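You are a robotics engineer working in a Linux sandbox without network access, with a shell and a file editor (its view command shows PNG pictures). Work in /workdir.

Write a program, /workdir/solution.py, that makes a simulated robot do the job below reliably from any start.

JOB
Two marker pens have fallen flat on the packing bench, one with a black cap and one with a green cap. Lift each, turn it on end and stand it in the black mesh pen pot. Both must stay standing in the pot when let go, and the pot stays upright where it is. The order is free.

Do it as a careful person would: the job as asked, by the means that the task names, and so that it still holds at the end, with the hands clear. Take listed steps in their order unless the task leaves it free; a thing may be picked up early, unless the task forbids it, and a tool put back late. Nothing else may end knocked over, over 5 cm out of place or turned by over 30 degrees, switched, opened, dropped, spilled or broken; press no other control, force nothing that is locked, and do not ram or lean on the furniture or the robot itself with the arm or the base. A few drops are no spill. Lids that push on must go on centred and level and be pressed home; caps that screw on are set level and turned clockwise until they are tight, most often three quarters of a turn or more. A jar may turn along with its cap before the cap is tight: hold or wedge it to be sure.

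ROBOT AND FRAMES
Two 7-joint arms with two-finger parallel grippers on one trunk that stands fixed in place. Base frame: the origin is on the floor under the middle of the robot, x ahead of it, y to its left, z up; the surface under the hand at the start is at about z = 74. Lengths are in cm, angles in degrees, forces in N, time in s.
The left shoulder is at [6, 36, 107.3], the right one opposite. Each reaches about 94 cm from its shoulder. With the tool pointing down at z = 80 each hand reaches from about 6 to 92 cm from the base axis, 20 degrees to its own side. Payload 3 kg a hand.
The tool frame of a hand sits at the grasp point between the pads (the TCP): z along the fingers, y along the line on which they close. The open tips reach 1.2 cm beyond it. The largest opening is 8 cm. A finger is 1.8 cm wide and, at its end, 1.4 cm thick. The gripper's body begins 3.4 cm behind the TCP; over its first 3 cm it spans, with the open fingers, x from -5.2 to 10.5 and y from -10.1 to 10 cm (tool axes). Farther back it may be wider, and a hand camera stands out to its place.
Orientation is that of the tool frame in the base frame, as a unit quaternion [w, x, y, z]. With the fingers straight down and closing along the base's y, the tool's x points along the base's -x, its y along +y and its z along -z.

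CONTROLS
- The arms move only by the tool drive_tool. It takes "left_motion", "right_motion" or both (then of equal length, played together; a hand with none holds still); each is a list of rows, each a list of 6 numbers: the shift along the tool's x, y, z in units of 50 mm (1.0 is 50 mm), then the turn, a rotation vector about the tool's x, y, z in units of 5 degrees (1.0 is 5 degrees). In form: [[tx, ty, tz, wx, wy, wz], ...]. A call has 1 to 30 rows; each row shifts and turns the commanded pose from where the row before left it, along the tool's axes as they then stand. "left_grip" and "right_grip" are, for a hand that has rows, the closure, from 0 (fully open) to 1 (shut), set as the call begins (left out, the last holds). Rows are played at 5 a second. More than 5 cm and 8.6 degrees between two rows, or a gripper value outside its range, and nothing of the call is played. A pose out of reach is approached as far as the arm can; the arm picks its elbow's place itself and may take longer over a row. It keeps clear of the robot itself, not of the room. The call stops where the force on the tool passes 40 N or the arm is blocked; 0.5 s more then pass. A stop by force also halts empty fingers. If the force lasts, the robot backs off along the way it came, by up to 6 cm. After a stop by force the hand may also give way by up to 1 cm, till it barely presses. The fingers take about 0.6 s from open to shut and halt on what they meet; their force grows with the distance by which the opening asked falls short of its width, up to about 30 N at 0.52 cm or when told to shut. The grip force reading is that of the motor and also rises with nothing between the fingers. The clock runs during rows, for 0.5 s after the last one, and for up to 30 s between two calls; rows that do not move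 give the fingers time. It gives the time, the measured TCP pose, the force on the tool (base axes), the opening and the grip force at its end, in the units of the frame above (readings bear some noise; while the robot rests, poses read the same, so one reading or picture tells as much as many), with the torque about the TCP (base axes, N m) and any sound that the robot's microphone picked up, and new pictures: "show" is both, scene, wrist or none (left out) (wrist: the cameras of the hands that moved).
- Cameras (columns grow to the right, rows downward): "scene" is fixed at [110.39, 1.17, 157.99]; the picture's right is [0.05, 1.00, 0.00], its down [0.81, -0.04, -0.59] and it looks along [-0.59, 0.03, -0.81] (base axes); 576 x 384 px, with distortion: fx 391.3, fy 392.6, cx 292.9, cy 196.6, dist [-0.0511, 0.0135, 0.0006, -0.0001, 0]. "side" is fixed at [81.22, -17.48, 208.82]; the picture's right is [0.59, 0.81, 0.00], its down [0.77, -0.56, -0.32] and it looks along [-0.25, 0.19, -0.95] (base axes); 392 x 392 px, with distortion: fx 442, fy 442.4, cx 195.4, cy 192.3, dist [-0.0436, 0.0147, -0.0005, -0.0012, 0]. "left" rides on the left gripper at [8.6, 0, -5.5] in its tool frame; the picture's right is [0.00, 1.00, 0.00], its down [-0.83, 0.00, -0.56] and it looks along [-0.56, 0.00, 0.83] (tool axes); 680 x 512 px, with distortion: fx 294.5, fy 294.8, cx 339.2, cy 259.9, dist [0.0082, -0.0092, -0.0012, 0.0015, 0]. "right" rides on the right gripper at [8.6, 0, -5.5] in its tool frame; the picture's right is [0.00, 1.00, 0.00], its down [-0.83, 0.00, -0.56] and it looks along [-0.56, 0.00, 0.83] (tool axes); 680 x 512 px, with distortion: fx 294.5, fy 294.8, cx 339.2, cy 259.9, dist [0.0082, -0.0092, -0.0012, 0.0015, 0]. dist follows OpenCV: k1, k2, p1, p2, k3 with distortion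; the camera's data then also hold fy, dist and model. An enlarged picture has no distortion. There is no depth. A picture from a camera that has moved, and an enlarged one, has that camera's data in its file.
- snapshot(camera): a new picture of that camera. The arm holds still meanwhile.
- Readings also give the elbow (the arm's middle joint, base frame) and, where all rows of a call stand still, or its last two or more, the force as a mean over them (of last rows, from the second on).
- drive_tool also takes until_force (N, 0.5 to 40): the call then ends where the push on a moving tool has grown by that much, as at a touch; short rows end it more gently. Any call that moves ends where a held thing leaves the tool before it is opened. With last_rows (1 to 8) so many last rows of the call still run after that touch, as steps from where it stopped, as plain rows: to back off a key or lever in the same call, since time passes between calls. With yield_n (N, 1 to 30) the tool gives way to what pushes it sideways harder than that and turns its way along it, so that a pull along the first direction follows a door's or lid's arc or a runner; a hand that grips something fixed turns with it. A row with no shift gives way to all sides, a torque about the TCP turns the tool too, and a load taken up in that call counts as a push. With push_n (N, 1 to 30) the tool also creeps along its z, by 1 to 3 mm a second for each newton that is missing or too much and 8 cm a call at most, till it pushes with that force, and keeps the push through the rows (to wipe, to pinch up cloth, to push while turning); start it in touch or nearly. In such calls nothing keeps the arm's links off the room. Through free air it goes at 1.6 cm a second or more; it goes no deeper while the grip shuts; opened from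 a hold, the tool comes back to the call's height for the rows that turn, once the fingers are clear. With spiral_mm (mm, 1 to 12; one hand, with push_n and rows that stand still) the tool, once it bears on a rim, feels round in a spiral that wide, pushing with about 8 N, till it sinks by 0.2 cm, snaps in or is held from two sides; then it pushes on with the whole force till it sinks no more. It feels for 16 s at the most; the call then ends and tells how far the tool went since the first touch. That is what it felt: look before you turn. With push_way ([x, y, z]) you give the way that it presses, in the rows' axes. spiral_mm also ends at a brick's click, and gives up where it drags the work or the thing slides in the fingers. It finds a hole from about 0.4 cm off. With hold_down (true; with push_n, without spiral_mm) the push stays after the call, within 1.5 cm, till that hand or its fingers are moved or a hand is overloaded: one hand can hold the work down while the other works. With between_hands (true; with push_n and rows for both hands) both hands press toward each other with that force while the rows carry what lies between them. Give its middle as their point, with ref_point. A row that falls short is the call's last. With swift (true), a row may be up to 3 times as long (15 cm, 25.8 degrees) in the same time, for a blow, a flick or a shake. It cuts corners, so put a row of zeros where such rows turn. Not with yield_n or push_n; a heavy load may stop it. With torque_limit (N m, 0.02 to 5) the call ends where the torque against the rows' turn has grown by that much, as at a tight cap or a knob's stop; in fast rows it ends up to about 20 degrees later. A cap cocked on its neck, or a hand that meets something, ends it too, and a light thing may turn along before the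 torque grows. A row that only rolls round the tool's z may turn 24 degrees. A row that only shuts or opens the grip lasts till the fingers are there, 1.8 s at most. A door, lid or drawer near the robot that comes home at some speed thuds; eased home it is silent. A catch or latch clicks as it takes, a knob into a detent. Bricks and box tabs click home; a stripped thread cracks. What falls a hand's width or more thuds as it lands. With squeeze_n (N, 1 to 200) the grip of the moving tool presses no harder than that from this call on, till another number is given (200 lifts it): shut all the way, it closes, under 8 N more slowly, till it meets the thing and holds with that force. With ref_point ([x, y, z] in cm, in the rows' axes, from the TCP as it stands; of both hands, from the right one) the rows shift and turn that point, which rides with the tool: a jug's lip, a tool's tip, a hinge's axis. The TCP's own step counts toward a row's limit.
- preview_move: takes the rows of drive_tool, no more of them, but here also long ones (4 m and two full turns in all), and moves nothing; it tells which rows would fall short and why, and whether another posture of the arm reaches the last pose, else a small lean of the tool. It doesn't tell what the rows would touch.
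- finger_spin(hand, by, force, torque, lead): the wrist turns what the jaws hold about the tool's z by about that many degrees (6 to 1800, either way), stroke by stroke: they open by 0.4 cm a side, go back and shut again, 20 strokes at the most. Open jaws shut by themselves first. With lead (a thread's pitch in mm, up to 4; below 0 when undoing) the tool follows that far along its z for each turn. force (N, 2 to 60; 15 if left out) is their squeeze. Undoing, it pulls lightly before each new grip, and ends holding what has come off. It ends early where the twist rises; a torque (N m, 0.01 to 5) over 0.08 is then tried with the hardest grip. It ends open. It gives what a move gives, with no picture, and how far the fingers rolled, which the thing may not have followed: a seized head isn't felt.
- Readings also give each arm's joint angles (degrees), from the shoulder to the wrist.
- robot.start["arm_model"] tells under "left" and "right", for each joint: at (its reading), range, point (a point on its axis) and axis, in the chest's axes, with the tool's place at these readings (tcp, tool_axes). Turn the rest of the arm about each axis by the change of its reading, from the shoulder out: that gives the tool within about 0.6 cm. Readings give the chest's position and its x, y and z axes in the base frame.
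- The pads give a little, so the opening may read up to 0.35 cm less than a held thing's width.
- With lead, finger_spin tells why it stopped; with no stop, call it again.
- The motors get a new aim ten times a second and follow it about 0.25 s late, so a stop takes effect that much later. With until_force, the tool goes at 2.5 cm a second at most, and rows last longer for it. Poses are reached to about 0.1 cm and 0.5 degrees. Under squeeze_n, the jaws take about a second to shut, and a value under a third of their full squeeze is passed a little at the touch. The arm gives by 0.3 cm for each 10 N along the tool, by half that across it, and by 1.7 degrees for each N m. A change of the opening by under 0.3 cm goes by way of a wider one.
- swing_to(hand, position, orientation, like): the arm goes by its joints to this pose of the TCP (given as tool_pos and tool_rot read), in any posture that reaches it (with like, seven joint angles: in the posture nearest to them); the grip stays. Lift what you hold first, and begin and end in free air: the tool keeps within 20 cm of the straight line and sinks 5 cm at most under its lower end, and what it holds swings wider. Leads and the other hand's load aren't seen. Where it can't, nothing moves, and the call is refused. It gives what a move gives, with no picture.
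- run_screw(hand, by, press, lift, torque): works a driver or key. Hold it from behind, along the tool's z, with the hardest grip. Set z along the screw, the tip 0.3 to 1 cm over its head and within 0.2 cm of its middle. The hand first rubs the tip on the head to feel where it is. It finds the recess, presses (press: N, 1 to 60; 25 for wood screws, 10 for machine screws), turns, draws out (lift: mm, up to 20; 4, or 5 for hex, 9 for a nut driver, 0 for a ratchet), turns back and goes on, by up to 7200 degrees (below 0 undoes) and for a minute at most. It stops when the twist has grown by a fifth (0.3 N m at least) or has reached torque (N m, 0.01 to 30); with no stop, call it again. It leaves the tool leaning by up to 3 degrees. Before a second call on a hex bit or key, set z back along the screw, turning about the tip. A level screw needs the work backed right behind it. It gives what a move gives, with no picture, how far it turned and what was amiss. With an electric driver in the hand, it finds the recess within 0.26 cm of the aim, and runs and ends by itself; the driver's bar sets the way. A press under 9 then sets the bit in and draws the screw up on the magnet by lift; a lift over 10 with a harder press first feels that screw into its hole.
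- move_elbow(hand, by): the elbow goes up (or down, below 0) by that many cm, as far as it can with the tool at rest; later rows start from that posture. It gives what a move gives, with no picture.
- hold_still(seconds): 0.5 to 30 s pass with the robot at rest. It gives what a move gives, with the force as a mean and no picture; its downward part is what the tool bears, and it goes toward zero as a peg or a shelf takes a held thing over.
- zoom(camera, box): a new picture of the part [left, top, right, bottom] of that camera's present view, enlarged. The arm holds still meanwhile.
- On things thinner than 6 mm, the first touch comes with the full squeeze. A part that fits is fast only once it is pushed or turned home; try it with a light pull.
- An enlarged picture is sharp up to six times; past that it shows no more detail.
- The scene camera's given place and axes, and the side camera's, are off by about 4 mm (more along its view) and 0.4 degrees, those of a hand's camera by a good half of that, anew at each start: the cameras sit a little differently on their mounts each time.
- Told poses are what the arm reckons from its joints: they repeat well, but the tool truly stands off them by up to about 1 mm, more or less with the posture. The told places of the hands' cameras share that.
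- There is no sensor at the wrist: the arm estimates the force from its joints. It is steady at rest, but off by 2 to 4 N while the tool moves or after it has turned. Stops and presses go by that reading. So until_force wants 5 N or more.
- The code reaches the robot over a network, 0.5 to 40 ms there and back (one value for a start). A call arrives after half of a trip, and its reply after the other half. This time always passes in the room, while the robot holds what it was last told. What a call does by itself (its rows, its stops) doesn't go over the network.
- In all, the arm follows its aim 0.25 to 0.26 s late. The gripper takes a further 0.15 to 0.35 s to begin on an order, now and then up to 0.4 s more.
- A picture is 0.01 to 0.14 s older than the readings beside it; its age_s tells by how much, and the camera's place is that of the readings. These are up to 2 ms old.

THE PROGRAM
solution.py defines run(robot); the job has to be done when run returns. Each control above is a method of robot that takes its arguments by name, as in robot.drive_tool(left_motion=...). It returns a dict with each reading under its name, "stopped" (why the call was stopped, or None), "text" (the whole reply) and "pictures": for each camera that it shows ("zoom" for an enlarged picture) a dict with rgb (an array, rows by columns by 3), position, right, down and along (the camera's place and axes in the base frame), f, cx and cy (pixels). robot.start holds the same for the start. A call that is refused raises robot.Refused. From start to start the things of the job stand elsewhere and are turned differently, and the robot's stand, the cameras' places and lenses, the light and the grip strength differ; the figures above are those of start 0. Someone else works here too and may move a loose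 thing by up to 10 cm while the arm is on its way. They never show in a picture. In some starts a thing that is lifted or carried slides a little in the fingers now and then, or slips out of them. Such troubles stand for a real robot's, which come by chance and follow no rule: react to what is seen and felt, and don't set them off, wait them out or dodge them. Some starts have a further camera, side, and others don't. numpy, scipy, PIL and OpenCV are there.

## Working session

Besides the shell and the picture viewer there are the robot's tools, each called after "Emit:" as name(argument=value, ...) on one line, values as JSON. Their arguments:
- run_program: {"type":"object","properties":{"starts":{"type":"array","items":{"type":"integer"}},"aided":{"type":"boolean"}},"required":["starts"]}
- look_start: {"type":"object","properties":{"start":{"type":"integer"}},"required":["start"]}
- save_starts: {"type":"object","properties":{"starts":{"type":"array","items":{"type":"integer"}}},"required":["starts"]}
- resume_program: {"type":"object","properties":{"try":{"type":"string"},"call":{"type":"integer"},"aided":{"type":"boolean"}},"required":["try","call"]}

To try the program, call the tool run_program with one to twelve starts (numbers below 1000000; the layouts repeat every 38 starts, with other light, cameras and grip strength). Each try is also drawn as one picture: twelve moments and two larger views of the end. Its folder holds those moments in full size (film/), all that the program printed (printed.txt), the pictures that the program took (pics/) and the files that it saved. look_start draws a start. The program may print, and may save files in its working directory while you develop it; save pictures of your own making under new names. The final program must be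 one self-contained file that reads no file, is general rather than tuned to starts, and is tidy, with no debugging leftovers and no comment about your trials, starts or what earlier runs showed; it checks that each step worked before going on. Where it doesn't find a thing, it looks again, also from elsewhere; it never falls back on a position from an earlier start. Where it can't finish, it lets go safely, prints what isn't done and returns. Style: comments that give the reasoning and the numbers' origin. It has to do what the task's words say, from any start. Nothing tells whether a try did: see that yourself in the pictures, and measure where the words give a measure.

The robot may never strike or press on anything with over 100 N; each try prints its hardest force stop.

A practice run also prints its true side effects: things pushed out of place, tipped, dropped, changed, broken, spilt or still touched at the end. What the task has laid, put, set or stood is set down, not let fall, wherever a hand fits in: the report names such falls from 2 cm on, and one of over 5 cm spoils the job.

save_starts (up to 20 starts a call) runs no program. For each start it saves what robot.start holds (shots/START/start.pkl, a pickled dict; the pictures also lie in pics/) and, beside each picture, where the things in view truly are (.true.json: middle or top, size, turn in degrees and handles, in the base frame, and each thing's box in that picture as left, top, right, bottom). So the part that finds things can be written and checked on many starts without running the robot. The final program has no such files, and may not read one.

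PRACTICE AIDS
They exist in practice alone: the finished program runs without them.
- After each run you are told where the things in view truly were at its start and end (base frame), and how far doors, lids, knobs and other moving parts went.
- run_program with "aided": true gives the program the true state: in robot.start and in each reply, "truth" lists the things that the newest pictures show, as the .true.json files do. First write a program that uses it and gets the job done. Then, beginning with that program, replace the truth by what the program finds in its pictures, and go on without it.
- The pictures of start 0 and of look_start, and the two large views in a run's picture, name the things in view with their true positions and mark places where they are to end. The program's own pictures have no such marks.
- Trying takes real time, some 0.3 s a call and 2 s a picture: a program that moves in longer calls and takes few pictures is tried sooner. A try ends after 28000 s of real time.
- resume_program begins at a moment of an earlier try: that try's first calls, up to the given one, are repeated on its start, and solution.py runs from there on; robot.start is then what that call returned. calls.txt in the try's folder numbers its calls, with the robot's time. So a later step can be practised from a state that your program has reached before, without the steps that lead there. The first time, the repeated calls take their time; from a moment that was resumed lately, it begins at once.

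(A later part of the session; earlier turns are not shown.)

```bash
cd /workdir && cat dev/src/g_job.py; cat dev/debug.py; cat dev/mk.sh
```

```text
# ------------------------------------------------------------------- the job

FEEL_CM = 0.35          # rows this short stop within 0.4 cm of a touch

# The hand's places in a survey as (turn round the place, ahead, aside). The near
# ones are for stereo; the wide ones part the pens in the pot from each other.
NEAR_VIEWS = [(0, -6, 0), (0, 2, -8), (0, 2, 8), (0, 0, 0)]
WIDE_VIEWS = [(60, -5, 0), (-60, -5, 0)]


class Job:
    def __init__(self, robot):
        self.robot = robot
        self.arms = [Arm(robot, "left"), Arm(robot, "right")]
        self.fixed_cameras = [name for name in robot.start["pictures"] if name not in ("left", "right")]
        self.pot = None                     # the pot's centre, while it is known
        self.pens = {}                      # the pens by colour, as last surveyed
        self.edges = np.empty((0, 3))       # raised edges of everything else
        self.surveyed = []                  # the middles of all surveys
        self.failed_grips = []
        views = [View(robot.start["pictures"][name]) for name in self.fixed_cameras]
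        views += [arm.view(robot.start) for arm in self.arms]
        self.leads = {thing: self.spot(views, thing)[:1] for thing in ("pot", *COLOURS)}

    # Looking

    @staticmethod
    def spot(views, thing):
        """Places anywhere in reach that are worth a close look for the pot or a pen."""
        places = grid(np.arange(32, 106, 0.6), np.arange(-80, 80, 0.6))
        if thing == "pot":
            return search_pot(views, places, 2)
        pattern = partial(pen_pattern, thing)
        pens = search_pen(views, pattern, *pens_at(views, at_height(places, BENCH + CAP_R), LEVEL), 3)
        fits = sorted((fit_pen(views, pattern, pen, [0.6, 0.6, 0, 4, 0]) for pen in pens), key=lambda fit: -fit[1])
        return [pen.middle[:2] for pen, score in fits[:2] if score > 0.6]

    def overviews(self):
        """Sets of pictures from the fixed cameras and from a hand held high, each time elsewhere."""
        for y in (15, -15, 50, -50):
            arm = self.take_arm(np.array([50, y]))
            arm.swing(np.array([50, y, BENCH + 34, 0, 0, 0]))
            yield [arm.look()] + [View(self.robot.snapshot(camera=name)["pictures"][name])
                                  for name in self.fixed_cameras]

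    def take_arm(self, place):
        """The arm nearer to a place, with the other one parked."""
        arm, other = sorted(self.arms, key=lambda arm: arm.span(place))
        other.park()
        return arm

    def visits(self, place):
        """How often a place has been surveyed."""
        return sum(norm(place - earlier) < CENTRED for earlier in self.surveyed)

    def views_round(self, place, stations):
        """Pictures of a place from a hand's camera."""
        arm = self.take_arm(place)
        back = arm.span(place) - np.clip(arm.span(place) - 4, 38, 70)   # short of the place, within easy reach
        side = (0, 15, -15)[self.visits(place) % 3]                     # each visit from somewhat elsewhere
        limit = np.interp(arm.span(place), [70, 88], [75, 42])          # the arm cannot go far round a distant place
        views = []
        for turn, ahead, aside in stations:
            yaw = arm.outward(place) + np.clip(turn + side, -limit, limit)
            position = np.r_[place, BENCH + 27] + (ahead - back) * heading(yaw) + aside * heading(yaw + 90)
            # The place is to show 24 degrees off the tool's axis, well clear of the fingers.
            pose = np.r_[position, yaw, np.degrees(np.arctan2(back + 8.6, 33)) - 24, 0]
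            if not views:
                arm.swing(pose)
                arm.set_gap(Arm.MAX_GAP)
            else:
                arm.drive(arm.rows([pose]) + 2 * Arm.STILL)
            views.append(arm.look())
        return views

    def standing(self):
        return [colour for colour, pen in self.pens.items() if stands_in(pen, self.pot)]

    def forget_pot(self):
        for colour in self.standing():
            del self.pens[colour]
        self.pot = None

    def survey(self, place, wanted=None):
        """Look closely round a place, and bring what is known of it up to date."""
        at_pot = wanted == "pot" or self.pot is not None and norm(self.pot - place) < CENTRED
        views = self.views_round(place, WIDE_VIEWS + NEAR_VIEWS if at_pot else NEAR_VIEWS)
        if at_pot:
            self.forget_pot()
        ticks = np.arange(-14, 14, 0.5)
        for rough in search_pot(views, grid(ticks, ticks) + place, 1):
            centre, score = fit_pot(views, rough, 0.5)
            if score > SURE_POT:
                self.leads["pot"] = [centre]
                if at_pot and norm(centre - place) < CENTRED:
                    self.pot = centre
                elif self.pot is not None and norm(centre - self.pot) > 1.2:
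                    self.forget_pot()
        for colour in COLOURS:
            if colour in self.standing():
                continue
            earlier = self.pens.pop(colour, None)
            pen = see_pen(views, colour, place, self.pot, self.pens.values(), anyhow=colour == wanted)
            if pen:
                self.pens[colour] = pen
                self.leads[colour] = [pen.middle[:2]]
            elif earlier and norm(earlier.middle[:2] - place) > CENTRED:
                self.pens[colour] = earlier
        known = [pen.skin(0.7) for pen in self.pens.values()] + ([] if self.pot is None else [pot_skin(self.pot, 1.2)])
        edges = edge_points(views[-len(NEAR_VIEWS):], place, known)
        # Soft shadows come out up to 2 cm high.
        self.edges = np.r_[self.edges[norm(self.edges[:, :2] - place) > 14], edges[edges[:, 2] > BENCH + 2.1]]
        self.surveyed.append(place)

    def find(self, thing):
        """Survey the pot or a pen: where it was last seen, else at the pot, else wherever other pictures suggest."""
        looked_at = []
        for place in chain(self.leads[thing], self.leads["pot"],
                           (place for views in self.overviews() for place in self.spot(views, thing))):
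            if sum(norm(place - earlier) < 4 for earlier in looked_at) > 1:
                continue
            looked_at.append(place)
            for _ in range(3):
                self.leads[thing] = []
                self.survey(place, thing)
                if not self.leads[thing]:
                    break
                if norm(self.leads[thing][0] - place) < CENTRED:
                    return
                place = self.leads[thing][0]
        raise Impasse(f"the {thing if thing == 'pot' else 'pen'} is nowhere to be seen")

    def site(self, place, colour, ground=BENCH):
        """What is in the way of moving a pen round a place; nothing is that is lower than the ground there."""
        others = [pen.skin() for other, pen in self.pens.items() if other != colour]
        wall = [at_height(pot_skin(self.pot, margin), POT_RIM) for margin in (0, POT_R - POT_INNER_R)]
        return Site(place, self.edges[self.edges[:, 2] > ground + 1], wall + others)

    # Handling

    def pick_up(self, plan, colour, surveyed):
        """Come down on the pen in stages, looking at each whether it is still there, and grip it."""
        arm = plan.arm
        along = (plan.grip[:3] - surveyed.middle) @ surveyed.axis

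        def corrected_grip():
            view = arm.look()
            pen, score = fit_pen([view], partial(pen_pattern, colour), surveyed, [0.4, 0.4, 0, 3, 0], (6.0, 2.0))
            in_sight = view.tones(pen.skin())[2].mean()
            if score < 0.62 * in_sight or norm(pen.at([-5, 5]) - surveyed.at([-5, 5])).max() > 1.2:
                raise Setback("the pen is no longer where it was")
            turn = wrap(bearing(pen.axis) - bearing(surveyed.axis)) * (abs(pen.axis[2]) < 0.5)
            return plan.grip + np.r_[pen.at(along) - surveyed.at(along), turn, 0, 0]

        arm.move(shifted(plan.grip, 7 * UP), gap=plan.gap)      # still over the bench's other things
        for height in (2.5, 0.0):                               # just over the pen, then round it
            grip = corrected_grip()
            arm.move(at_height(grip, arm.pose[2]), shifted(grip, height * UP), cm=FEEL_CM, within=0.45,
                     until_force=TOUCH_N)
        corrected_grip()
        arm.set_gap(0.0)
        if not arm.holds or arm.gap > 2.6:      # thicker than a pen with its clip
            arm.set_gap(plan.gap)
            raise Setback("the fingers missed the pen")

    def carry(self, plan, goal):
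        arm, path = plan.arm, [plan.arm.pose]
        if arm.pose[2] < plan.lifted[2]:
            path = [at_height(arm.pose, plan.lifted[2])]
            path += Arm.between(path[0], plan.lifted, cm=2.7)       # gently, while it is near other things
        arm.move(*path, *carry_path(path[-1], goal, plan.held, self.leads["pot"][0]), within=1.5)
        if not arm.holds:
            raise Setback("the pen slipped out")

    def lay_down(self, plan, goal):
        self.carry(plan, goal)
        plan.arm.set_down(goal)

    @staticmethod
    def look_pose(plan, site):
        """Short of the pot and to its safer side, where the hand's camera sees it whole beside the pen."""
        places = plan.goal[:3] + 10 * heading(plan.goal[3] + np.array([135, -135]))
        cost = site.peril(places) + norm(places - plan.lifted[:3]) / 25
        return np.r_[places[cost.argmin()], plan.goal[3], 33, 0]

    def stand_up(self, plan, colour, site):
        """Turn the held pen on end and set it on the pot's floor."""
        arm = plan.arm
        self.carry(plan, self.look_pose(plan, site))
        view = arm.look()
        held, score = fit_held_pen(view, arm.pose, colour, plan.held)
        if score < 0.6:
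            raise Setback("the pen is not to be seen in the fingers")
        pot, score = fit_pot([view], self.pot, 0.5, (5.0, 1.5))
        if score < SURE_POT or norm(pot - self.pot) > 1.2:
            self.forget_pot()
            raise Setback("the pot is no longer where it was")
        goal = pose_in_pot(arm, held, self.pot, site, not self.standing())
        if goal is None:
            raise Setback("the pen has slid too far in the fingers")
        entry, goal = shifted(np.array([pose_in_mouth(goal, held, site), goal]), np.r_[pot - self.pot, 0])
        # In from over the other pen's top. A pen can slide by 3.5 cm before it drops, so it is felt down from there.
        arm.move(*np.linspace(at_height(entry, goal[2] + 2 * PEN_HALF + 1), entry, 4), *np.linspace(entry, goal, 5)[1:3])
        arm.set_down(goal)
        arm.drive(arm.rows([shifted(arm.pose, 4 * UP - 3 * heading(goal[3]))], cm=1.5))

    def recover(self, plan):
        """After a setback: put the pen back if it is still held."""
        arm = plan.arm
        arm.drive(4 * Arm.STILL)        # time for the fingers to shut if they are empty
        if arm.holds:
            with suppress(Setback):
                self.lay_down(plan, plan.grip)
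        if arm.holds:
            arm.set_down(at_height(arm.pose, plan.grip[2]))

    def move_pen(self, colour):
        """One go at getting a pen into the pot, or nearer to that."""
        pen = self.pens[colour]
        sites = [self.site(pen.middle[:2], colour, pen.ends()[0][2] - CAP_R), self.site(self.pot, colour),
                 self.site(RELAY, colour)]
        plan = plan_move(self.arms, pen, self.pot, sites, not self.standing(), self.failed_grips)
        if plan is None:
            raise Impasse("no hand can get at it or take it to the pot")
        if not plan.into_pot and not self.visits(RELAY):
            return self.survey(RELAY)
        arm = plan.arm
        for other in self.arms:
            if other is not arm:
                other.park()
        arm.swing(at_height(plan.grip, SWING_Z))
        self.failed_grips.append((arm, plan.grip))      # until it has worked
        if not arm.can_follow([plan.grip, *carry_path(plan.lifted, plan.goal, plan.held, self.pot)[::3], plan.goal]):
            raise Setback("the arm cannot follow the way")
        del self.pens[colour]
        try:
            self.pick_up(plan, colour, pen)
            self.failed_grips.pop()
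            if plan.into_pot:
                self.stand_up(plan, colour, sites[1])
            else:
                self.lay_down(plan, plan.goal)
        except Setback:
            self.recover(plan)
            self.leads[colour] = [plan.held.in_base(arm.pose).middle[:2]]
            raise
        self.leads[colour] = [self.pot if plan.into_pot else plan.held.in_base(plan.goal).middle[:2]]

    def do(self):
        """Work until both pens are seen standing in the pot; returns what kept any from it."""
        impasses = {colour: [] for colour in COLOURS}
        for _ in range(80):
            to_do = [colour for colour in COLOURS if colour not in self.standing() and len(impasses[colour]) < 3]
            if not to_do:
                break
            # A pen that is out of the question for now may be easier once the other is gone.
            # Else a lost pen comes first, lest it stand in the pot unseen when the other goes in.
            colour = min(to_do, key=lambda colour: (len(impasses[colour]), colour in self.pens))
            try:
                if self.pot is None:
                    self.find("pot")
                elif colour not in self.pens or not self.visits(self.pens[colour].middle[:2]):
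                    self.find(colour)
                else:
                    self.move_pen(colour)
            except Impasse as impasse:
                impasses[colour].append(str(impasse))
                self.pens.pop(colour, None)
            except Setback as setback:
                print(f"Starting again on the {colour} pen: {setback}")
        return {colour: (impasses[colour] or ["too many goes failed"])[-1]
                for colour in COLOURS if colour not in self.standing()}


def run(robot):
    job = Job(robot)
    undone = job.do()
    for arm in job.arms:
        arm.park()
    for colour, reason in undone.items():
        print(f"Not done: the {colour} pen does not stand in the pot; {reason}.")
    if not undone:
        print("Both pens stand in the pot.")


# ======================================================== development logging
import pickle, time, sys, traceback
np.set_printoptions(precision=2, suppress=True, linewidth=250)
_L = []; _REC = []; _S = dict(t=0, truth=None, depth=0, looks=[])
def _log(*a): _L.append(f"{_S['t']:6.1f} " + "  " * _S['depth'] + " ".join(str(x) for x in a))
def _fmt(x):
    if isinstance(x, Pen): return f"Pen({x.middle} yaw{bearing(x.axis):.0f} rise{np.degrees(np.arcsin(np.clip(x.axis[2],-1,1))):.0f})"
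    if isinstance(x, Plan): return f"Plan({x.arm.name} {x.grip} gap{x.gap:.1f} pot={x.into_pot} {x.goal})"
    if isinstance(x, Arm): return x.name
    if isinstance(x, (tuple, list)): return "(" + ", ".join(filter(None, (_fmt(y) for y in x[-3:]))) + ")"
    if isinstance(x, (float, np.floating)): return f"{x:.2f}"
    if isinstance(x, np.ndarray): return str(x) if x.size < 8 else ""
    return str(x) if isinstance(x, (str, int, bool, type(None))) else ""
def _truth():
    return " ".join(f"{t['name'][:3]}{t['centre']}y{t['yaw']:.0f}t{t['tilt']}" for t in _S['truth'] or [] if t['name'] in ('marker pen', 'pen pot'))
def _trace(owner, name, args=True, enter=False, only_from=None, after=None):
    f = owner[name] if isinstance(owner, dict) else getattr(owner, name)
    def g(*a, **k):
        if only_from and sys._getframe(1).f_code.co_name not in only_from: return f(*a, **k)
        head = name + " " + (" ".join(filter(None, (_fmt(x) for x in a))) if args else "")
        if enter: _log(">", head)
        _S['depth'] += 1; t0 = time.process_time()
        try: r = f(*a, **k)
        except Exception as e:
            _S['depth'] -= 1; _log("!", name, repr(e)[:110]); raise
        _S['depth'] -= 1
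        if not enter or after: _log(name if enter else head, "->", _fmt(r), f"[{time.process_time()-t0:.1f}s]", after(*a) if after else "")
        return r
    owner.__setitem__(name, g) if isinstance(owner, dict) else setattr(owner, name, g)
class _Robot:
    def __init__(s, r): s._r = r; s.start = r.start; s.Refused = r.Refused
    def __getattr__(s, n):
        def g(**k):
            try: r = getattr(s._r, n)(**k)
            except s.Refused as e: _log("REFUSED", n, str(e)[:200]); raise
            _S['t'] = r.get('time_s', _S['t'])
            if r.get('pictures'): _S['truth'] = r.get('truth')
            h = k.get('hand') or ('left' if 'left_motion' in k else 'right')
            if n in ('drive_tool', 'swing_to'):
                _log("  .", n[:5], h[0], len(k.get(h + '_motion', [])), r[h + '_tool_pos'], 'q', [round(x) for x in r[h + '_joint angles']], 'gap', r[h + '_finger_gap'], r[h + '_gripper_force'], 'F', r[h + '_force'], r['stopped'] or '', r.get('heard') or '')
            if n == 'preview_move' and 'fall short' in r['text']: _log("  . preview", r['text'][:400])
            return r
        return g
_look = Arm.look
def _look2(self):
    v = _look(self); _S['looks'].append(dict(hand=self.name, pose=self.pose, gap=self.gap, off=self.camera_offset, truth=_S['truth'], by=sys._getframe(1).f_code.co_name))
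    v.index = len(_S['looks']) - 1
    if _S['looks'][-1]['by'] != 'views_round': _log("  look", v.index, _truth())
    return v
Arm.look = _look2
def _after_survey(j, place, wanted=None):
    _REC.append(dict(last=len(_S['looks']), place=place, wanted=wanted, pot=j.pot, pens={c: tuple(p) for c, p in j.pens.items()}, edges=j.edges, truth=_S['truth']))
    return f"#{len(_REC)-1} pot {j.pot} " + " ".join(c + _fmt(p) for c, p in j.pens.items()) + f" standing {j.standing()} || " + _truth()
_G = globals()
_trace(Job, 'survey', enter=True, after=_after_survey)
for _n in ('pick_up', 'stand_up', 'lay_down', 'recover'): _trace(Job, _n, args=False, enter=True)
_trace(Job, 'find', enter=True); _trace(Job, 'move_pen', enter=True)
_trace(_G, 'plan_move', args=False); _trace(_G, 'fit_held_pen', args=False)
_trace(_G, 'fit_pen', args=False, only_from=('sightings', 'corrected_grip'), after=lambda v, c, *a: c.args[0] + ' ' + c.func.__name__[:5])
_trace(_G, 'fit_pot', args=False); _trace(_G, 'pose_in_pot', args=False, only_from=('stand_up',))
_run = run
def run(robot):
    try: _run(_Robot(robot))
    except Exception as e: _log(traceback.format_exc()); print("CRASH", repr(e))
    finally:
        open('log.txt', 'w').write("\n".join(_L) + "\n"); pickle.dump(dict(looks=_S['looks'], surveys=_REC), open('rec.pkl', 'wb'))
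import builtins
def print(*a):
    _log("PRINT", *a)
    if not str(a[0]).startswith("Starting"): builtins.print(*a)
cd /workdir; cat dev/src/*.py dev/debug.py "$@" > solution.py; python -c "import solution"
```

```bash
cd /workdir && grep -B4 -A1 "preview" runs/013_start43/log.txt | cut -c1-260 | head -60; echo; grep -B4 -A1 "preview" runs/013_start42/log.txt runs/013_start243/log.txt -h | cut -c1-260; grep -c "preview" runs/011*/log.txt runs/012*/log.txt
```

```text
  51.8 > move_pen green
  51.8   plan_move  -> Plan(right [ 57.15 -17.12  75.69  62.08 -42.     0.  ] gap4.3 pot=True [85.73 -2.27 85.72 22.94 38.    0.  ]) [1.1s] 
  57.0     . swing l 0 [39.95, 47.98, 104.01] q [-19, -32, -1, 154, 0, 57, -19] gap 7.99 0.0 F [1.4, 1.4, -0.3]  
  59.3     . swing r 0 [57.18, -17.11, 97.93] q [33, 27, -5, 95, -20, 94, -29] gap 7.99 0.1 F [1.0, 1.9, 3.3]  
  59.3     . preview right hand would fall short: row 4, 5, 6 (row 4: the arm is stretched; short by 6.1 cm and 10.0 degrees; no clear posture reaches the last pose from here)
  59.3 ! move_pen Setback('the arm cannot follow the way')
  59.3 PRINT Starting again on the green pen: the arm cannot follow the way
  59.3 > move_pen green
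  59.3   plan_move  -> Plan(right [  53.13  -24.72   75.69 -117.92  -42.      0.  ] gap4.3 pot=True [85.73 -2.27 85.72 22.94 38.    0.  ]) [1.9s] 
  64.3     . swing r 0 [53.11, -24.71, 98.0] q [2, -8, 6, 147, 73, 35, 66] gap 7.99 0.0 F [-0.8, 3.1, -4.7]  
  64.3     . preview right hand would fall short: row 6, 7, 8 (row 6: the arm is stretched; short by 2.8 cm and 12.0 degrees; no clear posture reaches the last pose from here)
  64.3 ! move_pen Setback('the arm cannot follow the way')
--
  64.3 > move_pen green
  64.3   plan_move  -> Plan(left [ 57.15 -17.12  75.7   62.08 -33.     0.  ] gap4.3 pot=True [ 85.69  -3.55  85.72 -26.39  47.     0.  ]) [2.0s] 
  69.0     . swing r 0 [39.97, -48.01, 103.99] q [-18, -32, -1, 154, -1, 57, -19] gap 7.99 0.1 F [-0.7, 1.7, -0.8]  
  72.2     . swing l 0 [57.12, -17.11, 97.99] q [30, 36, 13, 85, 30, 56, 86] gap 7.99 0.0 F [-2.6, 1.4, -4.0]  
  72.2     . preview left hand would fall short: row 3, 4, 5, 6 (row 3: the arm is stretched; short by 3.8 cm and 7.0 degrees; no clear posture reaches the last pose from here)
  72.2 ! move_pen Setback('the arm cannot follow the way')
--
  72.2 > move_pen green
  72.2   plan_move  -> Plan(right [ 57.15 -17.12  75.69  62.08 -42.     0.  ] gap4.3 pot=True [85.73 -2.27 85.72 22.94 38.    0.  ]) [1.1s] 
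  76.5     . swing l 0 [39.98, 48.0, 104.03] q [-18, -32, -1, 154, -1, 57, -19] gap 7.99 0.0 F [0.9, 1.2, 0.5]  
  79.0     . swing r 0 [57.18, -17.08, 97.99] q [33, 27, -5, 96, -20, 94, -30] gap 7.99 0.1 F [0.0, 1.6, 1.6]  
  79.0     . preview right hand would fall short: row 4, 5, 6 (row 4: the arm is stretched; short by 6.3 cm and 10.0 degrees; no clear posture reaches the last pose from here)
  79.0 ! move_pen Setback('the arm cannot follow the way')
--
  79.0 > move_pen green
  79.0   plan_move  -> Plan(left [  53.13  -24.72   75.7  -139.92  -33.     -0.  ] gap5.2 pot=True [ 85.69  -3.55  85.72 -26.39  47.     0.  ]) [1.2s] 
  82.6     . swing r 0 [39.98, -48.07, 104.02] q [-19, -32, -1, 154, 0, 57, -19] gap 7.99 0.1 F [1.7, 2.0, -0.4]  
  86.1     . swing l 0 [53.07, -24.77, 98.03] q [64, 54, -8, 53, -27, 80, -75] gap 7.99 0.0 F [5.0, -5.1, 5.9]  
  86.1     . preview left hand would fall short: row 3, 4, 5, 6, 7, 8 (row 3: the arm is stretched; short by 3.1 cm and 13.0 degrees; no clear posture reaches the last pose from here)
  86.1 ! move_pen Setback('the arm cannot follow the way')
  86.1 PRINT Starting again on the green pen: the arm cannot follow the way
  86.1 > move_pen green
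  86.1   plan_move  -> Plan(left [  55.14  -20.92   75.4  -117.92    0.      0.  ] gap4.3 pot=False [  55.   -12.    75.4 -150.     0.    -0. ]) [2.3s] 
  90.0     . swing l 0 [55.17, -20.93, 98.04] q [48, 43, 2, 68, -2, 69, -68] gap 7.99 0.1 F [3.9, -3.0, 4.8]  
  90.0     . preview left hand would fall short: row 4, 5, 6, 7, 8 (row 4: the arm is stretched; short by 4.4 cm and 16.0 degrees; no clear posture reaches the last pose from here)
  90.0 ! move_pen Setback('the arm cannot follow the way')

  57.0   survey -> None [1.5s] #3 pot [ 68.68 -18.42] greenPen([ 54.41 -28.07  74.9 ] yaw-117 rise0) blackPen([74.9   8.24 74.9 ] yaw163 rise0) standing [] || mar[74.7, 8.3, 74.9]y164t0 mar[54.2, -28.0, 74.9]y-116t0 pen[68.6, -18.4, 78.9]y-164t0
  57.0 > move_pen green
  57.0   plan_move  -> Plan(right [  52.45  -31.89   75.69 -117.13  -42.      0.  ] gap4.3 pot=True [ 70.16 -18.01  85.72  15.66  38.     0.  ]) [1.2s] 
  62.0     . swing r 0 [52.42, -31.87, 97.97] q [-5, -9, 2, 148, 66, 42, 62] gap 8.0 0.0 F [-3.8, -2.0, -3.3]  
  62.0     . preview right hand would fall short: row 6, 7 (row 6: the arm is stretched; short by 0.7 cm and 3.0 degrees; no clear posture reaches the last pose from here; it does with the tool turned by [16.0, -21.0, -14.0] degrees about the base axes)
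  62.0 ! move_pen Setback('the arm cannot follow the way')
--
  58.7   survey -> None [1.5s] #3 pot [ 81.68 -18.92] greenPen([ 55.25 -26.86  74.9 ] yaw-111 rise0) blackPen([66.83 16.21 74.9 ] yaw-165 rise0) standing [] || mar[66.9, 16.5, 74.9]y-165t0 mar[55.2, -26.7, 74.9]y-111t0 pen[81.8, -18.8, 78.9]y-137t0
  58.7 > move_pen green
  58.7   plan_move  -> Plan(right [ 56.78 -22.84  75.69  69.13 -42.     0.  ] gap4.3 pot=True [ 83.17 -18.58  85.72  12.71  38.     0.  ]) [1.2s] 
  62.9     . swing r 0 [56.84, -22.84, 97.98] q [29, 20, -5, 107, -26, 86, -35] gap 8.0 0.1 F [-0.9, -3.1, 1.6]  
  62.9     . preview right hand would fall short: row 5, 6 (row 5: the arm is stretched; short by 5.3 cm and 24.0 degrees; another posture of the arm reaches the last pose)
  62.9 ! move_pen Setback('the arm cannot follow the way')
runs/011_start10/log.txt:0
runs/011_start11/log.txt:0
runs/011_start17/log.txt:0
runs/011_start240/log.txt:0
runs/011_start243/log.txt:0
runs/011_start42/log.txt:0
runs/011_start43/log.txt:0
runs/011_start44/log.txt:0
runs/011_start45/log.txt:0
runs/011_start52/log.txt:0
runs/011_start54/log.txt:0
runs/011_start56/log.txt:0
runs/012_start10/log.txt:0
runs/012_start43/log.txt:0
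```

```bash
cd /workdir && cat dev/x_sab.py; cat dev/brief.py; cat dev/t_plan.py; cat dev/t_real.py
```

```text
_pm = plan_move; _n = [0]; _ld = Job.lay_down
def _ld2(self, plan, goal):
    _ld(self, plan, goal); _n[0] = 1
Job.lay_down = _ld2
def plan_move(arms, pen, pot, *a):
    p = _pm(arms, pen, pot, *a)
    if _n[0] or p is None: return p
    T = {(84.4, -2.8): (76, -40, 81.1, None), (80.7, -29.7): (62.5, -48, 79, 0), (81.8, -18.8): (66.9, 16.5, 76.9, -75), (68.6, -18.4): (68.6, -18.4, 84.9, None)}
    x, y, z, yaw = T[min(T, key=lambda k: norm(pot - k))]
    g = p.grip.copy(); g[3] = 0 if yaw is None else yaw
    g[:3] += np.array([x, y, z]) - p.held.in_base(g).middle
    return p._replace(goal=g, into_pot=False)
import sys,glob,re
for d in sorted(glob.glob('/workdir/runs/'+sys.argv[1]),key=lambda d:(d.split('/')[-1][:3],int(d.split('start')[1]))):
    o=[]; stage=''
    if not glob.glob(d+'/log.txt'): print(d.split('/')[-1],'NO LOG'); continue
    for l in open(d+'/log.txt'):
        if 'plan_move' in l:
            m=re.search(r'Plan\((\w)\w+ \[(.*?)\] gap(\S+) pot=(\w)',l); o.append('NOPLAN' if not m else f"{m[1].upper()}{'' if m[4]=='T' else '-relay'}({float(m[2].split()[4]):.0f},{m[3]})".replace('(-42,4.3)',''))
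        elif '> pick_up' in l: stage='pick'
        elif '> stand_up' in l: stage='carry'
        elif '> lay_down' in l: stage='lay'
        elif 'pose_in_pot' in l: stage='INSERT'
        elif '> survey' in l: o.append('s')
        elif 'PRINT' in l:
            t=l.split('PRINT ')[1].strip(); t=t.split('pen: ')[-1]
            o.append(f'slip@{stage}' if 'left the tool' in t or 'slipped' in t else 'moved' if 'pen is no longer' in t else 'OK' if t.startswith('Both') else f'[{stage}: {t}]')
        elif '! find' in l or 'REFUSED' in l or 'Error' in l: o.append('['+l[7:90].strip()+']')
        elif '. drive' in l and 'force on' in l: o.append(f'touch@{stage}')
        elif '. drive' in l and 'blocked' in l: o.append(f'blocked@{stage}')
    print(d.split('/')[-1],' '.join(o)[:600])
from lib import *
class R:
    def __init__(s,n): s.start=pickle.load(open(f'/workdir/shots/{n}/start.pkl','rb'))
def world(n):
    T=[]
    for f in sorted(glob.glob(f'/workdir/shots/{n}/pics/*.true.json')): T+=json.load(open(f))['things']
    pens=list({tuple(t['centre']):Pen(np.array(t['centre']),heading(t['yaw'])) for t in T if t['name']=='marker pen'}.values())
    B=layout_boxes(n); E=np.concatenate([box_outline(b) for b in B.values()]+[np.empty((0,3))]); r=R(n)
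    return [Arm(r,'left'),Arm(r,'right')],pens,true_pot(T),B,E
def mk_sites(pen,pot,E):
    wall=[at_height(pot_skin(pot,m),POT_RIM) for m in (0,.3)]
    return [Site(p,E,wall) for p in (pen.middle[:2],pot,RELAY)]
def samples(n,k=6):
    arms,pens,pot,B,E=world(n); rg=np.random.default_rng(n); out=[]
    def free(p,m): return all(box_dist(p.shaft(),b).min()>m for b in B.values()) and norm(p.shaft()[:,:2]-pot).min()>4+m and p.middle[0]>42
    for kind in ('moved','drop'):
        c=0
        while c<k:
            if kind=='moved': p=pens[c%len(pens)]; p=Pen(p.middle+rg.uniform(3,10)*heading(rg.uniform(0,360)),p.axis)
            else:
                a=heading(rg.uniform(0,360)); p=Pen(np.r_[pot,74.9]+[-5,rg.uniform(-7,7),0]+rg.uniform(2,13)*heading(rg.uniform(0,360)),a)
            if free(p,1.0): out.append((kind,p)); c+=1
    return arms,pot,B,E,out
def job(n):
    arms,pot,B,E,S=samples(n); o=[]
    for kind,p in S:
        t=time.time(); pl=plan_move(arms,p,pot,mk_sites(p,pot,E),True,[])
        o.append((n,kind,tuple(p),'none' if pl is None else 'direct' if pl.into_pot else 'relay',time.time()-t))
    return o
if __name__=='__main__':
    from multiprocessing import Pool
    from collections import Counter
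    O=sum(Pool(2).map(job,range(20)),[]); pickle.dump(O,open('plan.pkl','wb'))
    print(sorted(Counter((o[1],o[3]) for o in O).items()),np.percentile([o[4] for o in O],[50,90,100]))
from t_plan import *
def real(run,k,col):
    r=Rec(run); S=r.surveys[k]; n=int(run.split('start')[1])%38; arms=world(n if n<20 else 0)[0]
    j=Job.__new__(Job); j.arms=arms; j.pot=S['pot']; j.pens={c:Pen(*p) for c,p in S['pens'].items()}; j.edges=S['edges']; pen=j.pens[col]
    return j,pen,[j.site(pen.middle[:2],col,pen.ends()[0][2]-CAP_R),j.site(j.pot,col),j.site(RELAY,col)]
```

Emit:
run_program(starts=[52,45,17,11,76,78,79,85,89,95,92,121], aided=true)

```text
start 52: the program ran to its end; ended at 375 s after 241 calls; force stops 0; side effects: none; picture: runs/014_start52/film.png
truly, at the start (base frame, cm): marker pen middle [40.5, 23.9, 74.9], turned 104.0 degrees; pot of pens top [84.2, -21.4, 74.4], turned 8.0 degrees; marker pen middle [69.4, -19.2, 74.9], turned -155.0 degrees; small box lid middle [70.9, 52.6, 79.5], turned to -0.0 degrees (shut 0.0, open 125.0); small box middle [73.1, 52.5, 77.5], turned -92.0 degrees; pen pot middle [84.2, -21.4, 78.9], turned 8.0 degrees
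truly, at the end (base frame, cm): marker pen middle [82.3, -22.4, 81.1], turned -15.0 degrees; pot of pens top [84.2, -21.4, 74.4], turned 8.0 degrees; marker pen middle [86.2, -21.0, 81.1], turned 16.0 degrees; tare button middle [65.5, -62.0, 77.7], slid to -0.0 (shut 0.0, open 0.3); small box lid middle [70.9, 52.6, 79.5], turned to -0.0 degrees (shut 0.0, open 125.0); small box middle [73.1, 52.5, 77.5], turned -92.0 degrees
truly, parts that move: small box lid turns from 0 (shut) to 125 (open) degrees: -0 at the start, -0 to -0 on the way, -0 at the end; tare button slides from 0 (shut) to 3 (open) mm: -0 at the start, -0 to -0 on the way, -0 at the end
Both pens stand in the pot.

start 45: the program ran to its end; ended at 278 s after 187 calls; force stops 0; side effects: none; picture: runs/014_start45/film.png
truly, at the start (base frame, cm): marker pen middle [56.4, 39.8, 74.9], turned -19.0 degrees; pot of pens top [78.2, 25.0, 74.4], turned -68.0 degrees; marker pen middle [85.3, -20.7, 74.9], turned 66.0 degrees; pen pot middle [78.2, 25.0, 78.9], turned -68.0 degrees; small box lid middle [75.9, 62.6, 79.5], turned to -0.0 degrees (shut 0.0, open 125.0); small box middle [78.0, 62.5, 77.5], turned -92.0 degrees
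truly, at the end (base frame, cm): marker pen middle [76.0, 25.2, 81.1], turned -6.0 degrees; pot of pens top [78.2, 25.0, 74.4], turned -68.0 degrees; marker pen middle [80.4, 24.9, 81.1], turned 171.0 degrees; tare button middle [70.5, -52.0, 77.7], slid to -0.0 (shut 0.0, open 0.3)
truly, parts that move: small box lid turns from 0 (shut) to 125 (open) degrees: -0 at the start, -0 to -0 on the way, -0 at the end; tare button slides from 0 (shut) to 3 (open) mm: -0 at the start, -0 to -0 on the way, -0 at the end
Both pens stand in the pot.

start 17: the program ran to its end; ended at 298 s after 204 calls; force stops 0; side effects: none; picture: runs/014_start17/film.png
truly, at the start (base frame, cm): marker pen middle [74.1, 17.6, 74.9], turned -169.0 degrees; pot of pens top [70.2, -26.2, 74.4], turned -94.0 degrees; marker pen middle [54.2, -42.9, 74.9], turned -158.0 degrees; pen pot middle [70.2, -26.2, 78.9], turned -94.0 degrees; tare button middle [65.5, -62.0, 77.7], slid to -0.0 (shut 0.0, open 0.3); parcel scale middle [81.7, -54.5, 77.0], turned -90.0 degrees
truly, at the end (base frame, cm): marker pen middle [69.3, -27.2, 81.1], turned -49.0 degrees; pot of pens top [70.9, -26.1, 74.4], turned -94.0 degrees; marker pen middle [72.7, -25.8, 81.1], turned -178.0 degrees; tare button middle [65.5, -62.0, 77.7], slid to -0.0 (shut 0.0, open 0.3); small box lid middle [70.9, 52.6, 79.5], turned to -0.0 degrees (shut 0.0, open 125.0); small box middle [73.1, 52.5, 77.5], turned -92.0 degrees
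truly, parts that move: tare button slides from 0 (shut) to 3 (open) mm: -0 at the start, -0 to -0 on the way, -0 at the end; small box lid turns from 0 (shut) to 125 (open) degrees: -0 at the start, -0 to -0 on the way, -0 at the end
Both pens stand in the pot.

start 11: the program ran to its end; ended at 174 s after 117 calls; force stops 0; side effects: none; picture: runs/014_start11/film.png
truly, at the start (base frame, cm): marker pen middle [69.1, -4.2, 74.9], turned 124.0 degrees; pot of pens top [61.8, -19.6, 74.4], turned -168.0 degrees; marker pen middle [54.3, -61.4, 74.9], turned 113.0 degrees; pen pot middle [61.8, -19.6, 78.9], turned -168.0 degrees; tare button middle [65.5, -62.0, 77.7], slid to -0.0 (shut 0.0, open 0.3)
truly, at the end (base frame, cm): marker pen middle [61.7, -18.5, 80.8], turned 65.0 degrees; pot of pens top [61.8, -19.6, 74.4], turned -168.0 degrees; marker pen middle [63.3, -18.4, 81.1], turned -138.0 degrees; tare button middle [65.5, -62.0, 77.7], slid to -0.0 (shut 0.0, open 0.3); relay box middle [69.0, 54.2, 76.0], turned -82.0 degrees; small box lid middle [70.9, 35.8, 79.5], turned to -0.0 degrees (shut 0.0, open 125.0); pen pot middle [61.8, -19.6, 78.9], turned -168.0 degrees; small box middle [73.0, 35.7, 77.5], turned -92.0 degrees
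truly, parts that move: tare button slides from 0 (shut) to 3 (open) mm: -0 at the start, -0 to -0 on the way, -0 at the end; small box lid turns from 0 (shut) to 125 (open) degrees: -0 at the start, -0 to -0 on the way, -0 at the end
Both pens stand in the pot.

start 76: the program ran to its end; ended at 165 s after 110 calls; force stops 0; side effects: none; picture: runs/014_start76/film.png
truly, at the start (base frame, cm): marker pen middle [48.2, 23.3, 74.9], turned 24.0 degrees; pot of pens top [84.4, 22.7, 74.4], turned -172.0 degrees; marker pen middle [54.7, -24.2, 74.9], turned -53.0 degrees; tare button middle [65.5, -32.0, 77.7], slid to -0.0 (shut 0.0, open 0.3); pen pot middle [84.4, 22.7, 78.9], turned -172.0 degrees; parcel scale middle [81.7, -24.5, 77.0], turned -90.0 degrees
truly, at the end (base frame, cm): marker pen middle [82.1, 22.5, 81.1], turned -25.0 degrees; pot of pens top [84.4, 22.7, 74.4], turned -172.0 degrees; marker pen middle [86.5, 22.6, 81.1], turned 169.0 degrees; tare button middle [65.5, -32.0, 77.7], slid to -0.0 (shut 0.0, open 0.3); small box lid middle [70.9, 65.5, 79.5], turned to -0.0 degrees (shut 0.0, open 125.0)
truly, parts that move: tare button slides from 0 (shut) to 3 (open) mm: -0 at the start, -0 to -0 on the way, -0 at the end; small box lid turns from 0 (shut) to 125 (open) degrees: -0 at the start, -0 to -0 on the way, -0 at the end
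Both pens stand in the pot.

start 78: the program ran to its end; ended at 149 s after 95 calls; force stops 0; side effects: none; picture: runs/014_start78/film.png
truly, at the start (base frame, cm): marker pen middle [74.9, 36.5, 74.9], turned 40.0 degrees; pot of pens top [86.9, -8.9, 74.4], turned 50.0 degrees; marker pen middle [51.0, -7.1, 74.9], turned -17.0 degrees; pen pot middle [86.9, -8.9, 78.9], turned 50.0 degrees; relay box middle [69.0, 76.0, 76.0], turned -82.0 degrees; small box lid middle [70.9, 57.6, 79.5], turned to -0.0 degrees (shut 0.0, open 125.0); parcel scale middle [81.8, -49.5, 77.0], turned -90.0 degrees
truly, at the end (base frame, cm): marker pen middle [84.9, -8.5, 81.1], turned -35.0 degrees; pot of pens top [86.9, -8.9, 74.4], turned 50.0 degrees; marker pen middle [88.8, -8.3, 81.1], turned 19.0 degrees; tare button middle [65.5, -57.0, 77.7], slid to -0.0 (shut 0.0, open 0.3); small box lid middle [70.9, 57.6, 79.5], turned to -0.0 degrees (shut 0.0, open 125.0); small box middle [73.0, 57.5, 77.5], turned -92.0 degrees
truly, parts that move: small box lid turns from 0 (shut) to 125 (open) degrees: -0 at the start, -0 to -0 on the way, -0 at the end; tare button slides from 0 (shut) to 3 (open) mm: -0 at the start, -0 to -0 on the way, -0 at the end; emergency stop slides from 0 (shut) to 8 (open) mm: 0 at the start, 0 to 0 on the way, 0 at the end; belt speed dial turns from 0 (shut) to 90 (open) degrees: 45 at the start, 45 to 45 on the way, 45 at the end
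Both pens stand in the pot.

start 79: the program ran to its end; ended at 301 s after 216 calls; force stops 0; side effects: none; picture: runs/014_start79/film.png
truly, at the start (base frame, cm): marker pen middle [72.3, -17.8, 74.9], turned -82.0 degrees; pot of pens top [82.1, -30.1, 74.4], turned 165.0 degrees; marker pen middle [54.8, -43.2, 74.9], turned -135.0 degrees; tare button middle [70.5, -62.0, 77.7], slid to -0.0 (shut 0.0, open 0.3)
truly, at the end (base frame, cm): marker pen middle [80.3, -30.3, 81.1], turned 30.0 degrees; pot of pens top [82.1, -30.1, 74.4], turned 165.0 degrees; marker pen middle [84.0, -30.0, 81.1], turned 2.0 degrees; tare button middle [70.5, -62.0, 77.7], slid to -0.0 (shut 0.0, open 0.3); relay box middle [74.0, 53.1, 76.0], turned -82.0 degrees
truly, parts that move: tare button slides from 0 (shut) to 3 (open) mm: -0 at the start, -0 to -0 on the way, -0 at the end
Both pens stand in the pot.

start 85: the program ran to its end; ended at 253 s after 174 calls; force stops 0; side effects: none; picture: runs/014_start85/film.png
truly, at the start (base frame, cm): marker pen middle [46.6, 7.4, 74.9], turned 155.0 degrees; pot of pens top [85.6, 6.8, 74.4], turned -71.0 degrees; marker pen middle [52.6, -24.0, 74.9], turned 4.0 degrees; tare button middle [65.5, -32.0, 77.7], slid to -0.0 (shut 0.0, open 0.3); parcel scale middle [81.7, -24.5, 77.0], turned -90.0 degrees
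truly, at the end (base frame, cm): marker pen middle [83.9, 7.6, 81.1], turned -24.0 degrees; pot of pens top [85.6, 6.8, 74.4], turned -71.0 degrees; marker pen middle [87.7, 6.1, 81.1], turned -22.0 degrees; tare button middle [65.5, -32.0, 77.7], slid to -0.0 (shut 0.0, open 0.3); small box lid middle [70.9, 66.0, 79.5], turned to -0.0 degrees (shut 0.0, open 125.0)
truly, parts that move: tare button slides from 0 (shut) to 3 (open) mm: -0 at the start, -0 to -0 on the way, -0 at the end; small box lid turns from 0 (shut) to 125 (open) degrees: -0 at the start, -0 to -0 on the way, -0 at the end
Both pens stand in the pot.

start 89: the program ran to its end; ended at 250 s after 172 calls; force stops 0; side effects: none; picture: runs/014_start89/film.png
truly, at the start (base frame, cm): marker pen middle [70.0, 5.9, 74.9], turned 15.0 degrees; pot of pens top [86.7, -19.1, 74.4], turned 87.0 degrees; marker pen middle [57.7, -56.5, 74.9], turned 72.0 degrees; tare button middle [65.5, -57.0, 77.7], slid to -0.0 (shut 0.0, open 0.3); pen pot middle [86.7, -19.1, 78.9], turned 87.0 degrees
truly, at the end (base frame, cm): marker pen middle [88.9, -18.2, 81.1], turned 56.0 degrees; pot of pens top [86.6, -19.1, 74.4], turned 87.0 degrees; marker pen middle [85.3, -18.1, 81.1], turned 130.0 degrees; tare button middle [65.5, -57.0, 77.7], slid to -0.0 (shut 0.0, open 0.3); small box lid middle [70.9, 41.5, 79.5], turned to -0.0 degrees (shut 0.0, open 125.0); small box middle [73.0, 41.4, 77.5], turned -92.0 degrees
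truly, parts that move: tare button slides from 0 (shut) to 3 (open) mm: -0 at the start, -0 to -0 on the way, -0 at the end; small box lid turns from 0 (shut) to 125 (open) degrees: -0 at the start, -0 to -0 on the way, -0 at the end
Both pens stand in the pot.

start 95: the program ran to its end; ended at 158 s after 94 calls; force stops 0; side effects: none; picture: runs/014_start95/film.png
truly, at the start (base frame, cm): marker pen middle [80.3, 10.7, 74.9], turned -174.0 degrees; pot of pens top [80.5, -23.4, 74.4], turned 157.0 degrees; marker pen middle [80.5, -12.4, 74.9], turned -11.0 degrees; small box lid middle [70.9, 52.6, 79.5], turned to -0.0 degrees (shut 0.0, open 125.0); small box middle [73.0, 52.5, 77.5], turned -92.0 degrees; pen pot middle [80.5, -23.4, 78.9], turned 157.0 degrees
truly, at the end (base frame, cm): marker pen middle [78.5, -23.8, 81.1], turned 14.0 degrees; pot of pens top [80.5, -23.4, 74.4], turned 157.0 degrees; marker pen middle [82.6, -22.9, 81.1], turned -173.0 degrees; tare button middle [65.5, -62.0, 77.7], slid to -0.0 (shut 0.0, open 0.3); small box lid middle [70.9, 52.6, 79.5], turned to -0.0 degrees (shut 0.0, open 125.0); small box middle [73.0, 52.5, 77.5], turned -92.0 degrees
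truly, parts that move: small box lid turns from 0 (shut) to 125 (open) degrees: -0 at the start, -0 to -0 on the way, -0 at the end; tare button slides from 0 (shut) to 3 (open) mm: -0 at the start, -0 to -0 on the way, -0 at the end
Both pens stand in the pot.

start 92: the program ran to its end; ended at 172 s after 110 calls; force stops 0; side effects: none; picture: runs/014_start92/film.png
truly, at the start (base frame, cm): marker pen middle [68.5, 40.3, 74.9], turned -139.0 degrees; pot of pens top [76.4, 23.9, 74.4], turned -123.0 degrees; marker pen middle [83.8, -19.6, 74.9], turned 177.0 degrees; pen pot middle [76.4, 23.9, 78.9], turned -123.0 degrees
truly, at the end (base frame, cm): marker pen middle [74.3, 23.2, 81.1], turned 19.0 degrees; pot of pens top [76.4, 23.9, 74.4], turned -123.0 degrees; marker pen middle [76.7, 23.9, 81.1], turned 44.0 degrees; tare button middle [70.5, -57.0, 77.7], slid to -0.0 (shut 0.0, open 0.3); small box lid middle [75.9, 57.6, 79.5], turned to -0.0 degrees (shut 0.0, open 125.0)
truly, parts that move: tare button slides from 0 (shut) to 3 (open) mm: -0 at the start, -0 to -0 on the way, -0 at the end; small box lid turns from 0 (shut) to 125 (open) degrees: -0 at the start, -0 to -0 on the way, -0 at the end
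Both pens stand in the pot.

start 121: the program ran to its end; ended at 431 s after 291 calls; force stops 0; side effects: none; picture: runs/014_start121/film.png
truly, at the start (base frame, cm): marker pen middle [56.4, 39.8, 74.9], turned -19.0 degrees; pot of pens top [78.2, 25.0, 74.4], turned -68.0 degrees; marker pen middle [85.3, -20.7, 74.9], turned 66.0 degrees; pen pot middle [78.2, 25.0, 78.9], turned -68.0 degrees; parcel scale middle [86.8, -44.5, 77.0], turned -90.0 degrees; tare button middle [70.5, -52.0, 77.7], slid to -0.0 (shut 0.0, open 0.3)
truly, at the end (base frame, cm): marker pen middle [77.5, 23.0, 81.1], turned -41.0 degrees; pot of pens top [78.6, 24.9, 74.4], turned -68.0 degrees; marker pen middle [80.1, 24.9, 81.0], turned -11.0 degrees; tare button middle [70.5, -52.0, 77.7], slid to -0.0 (shut 0.0, open 0.3)
truly, parts that move: tare button slides from 0 (shut) to 3 (open) mm: -0 at the start, -0 to -0 on the way, -0 at the end; small box lid turns from 0 (shut) to 125 (open) degrees: -0 at the start, -0 to -0 on the way, -0 at the end
Both pens stand in the pot.
```

```bash
cd /workdir && python dev/brief.py '014*'; python dev/drops.py '014*'
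```

```text
014_start11 s s s R(-42,5.2) moved s s R s R s OK
014_start17 s s s R(-42,5.2) slip@carry s R-relay(-16,4.3) s R-relay(-16,4.3) moved s R(-33,4.3) slip@carry s R(-42,5.2) slip@carry s R s L slip@carry s L s OK
014_start45 s s s R-relay(-33,4.3) s R-relay(-33,4.3) slip@lay s R-relay(0,4.3) slip@lay s L moved s R-relay(0,4.3) s L(-33,4.3) s L s OK
014_start52 s s s R(-33,4.3) slip@carry s R(-33,4.3) slip@carry s R(-33,4.3) s R slip@carry s R slip@carry s R slip@carry s s R-relay(0,4.3) s R-relay(0,4.3) touch@lay s R s OK
014_start76 s s s L s L moved s L s OK
014_start78 s s s R s L s OK
014_start79 s s R slip@carry s R s s R slip@carry s R slip@carry s R slip@carry s R slip@carry s R slip@carry s R s OK
014_start85 s s s L moved s s L(-42,5.2) [REFUSED swing_to it found no way there; nothing moved] [pick: the arm cannot follow the way] R-relay(0,4.3) s R-relay(0,4.3) moved s R-relay(0,4.3) s L s L s OK
014_start89 s s s R moved s R-relay(16,4.3) s R-relay(16,4.3) slip@lay s s R s R [pick: the fingers missed the pen] s R s OK
014_start92 s s R s s L moved s L s OK
014_start95 s s s R s R s OK
014_start121 s s s R-relay(-33,4.3) s R-relay(-33,4.3) slip@lay s R-relay(-16,4.3) slip@lay s R-relay(-16,4.3) s L slip@carry s s L(-42,5.2) slip@carry s L slip@carry s L slip@carry s L s L slip@carry s s L(-33,4.3) s OK
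14/121 t1.8 c1 z84 went8 off4 z75 | 14/52 t1.8 c1 z84 went8 off4 z75 | 14/121 t1.9 c1 z84 went8 off4 z75 | 14/52 t1.9 c1 z84 went8 off4 z75 | 14/79 t1.9 c1 z85 went8 off2 z75 | 14/79 t1.9 c1 z81 went8 off4 z75 | 14/121 t2.0 c1 z85 went8 off2 z75 | 14/121 t2.0 c1 z87 went8 off3 z75 | 14/52 t2.0 c1 z87 went8 off4 z75 | 14/79 t2.0 c1 z90 went8 off4 z75 | 14/45 t2.1 c1 z86 went11 off4 z75 | 14/121 t2.1 c1 z89 went8 off2 z75 | 14/79 t2.2 c1 z90 went8 off4 z75 | 14/17 t2.3 c1 z100 went4 off1 z75 | 14/17 t2.3 c1 z94 went8 off3 z75 | 14/79 t2.3 c1 z92 went3 off3 z75 | 14/45 t2.6 c1 z85 went17 off1 z75 | 14/121 t2.6 c1 z99 went6 off7 z75 | 14/89 t3.6 c1 z85 went36 off0 z75 | 14/79 t4.2 c1 z100 went5 off3 z75 | 14/17 t4.2 c1 z98 went30 off1 z75 | 14/52 t4.8 c1 z101 went47 off7 z75 | 14/121 t4.9 c1 z101 went26 off12 z75 | 14/17 t5.5 c1 z100 went19 off2 z75 | 14/52 t6.2 c1 z101 went7 off2 z75 | 14/89 t7.5 c2 z90 went31 off1 z81 | 14/17 t10.8 c3 z86 went11 off1 z81 | 14/121 t12.4 c4 z87 went23 off0 z81
14/11:0/22 14/121:8/46 14/17:5/32 14/45:2/30 14/52:5/44 14/76:0/23 14/78:0/21 14/79:6/30 14/85:0/28 14/89:2/20 14/92:0/24 14/95:0/25
```

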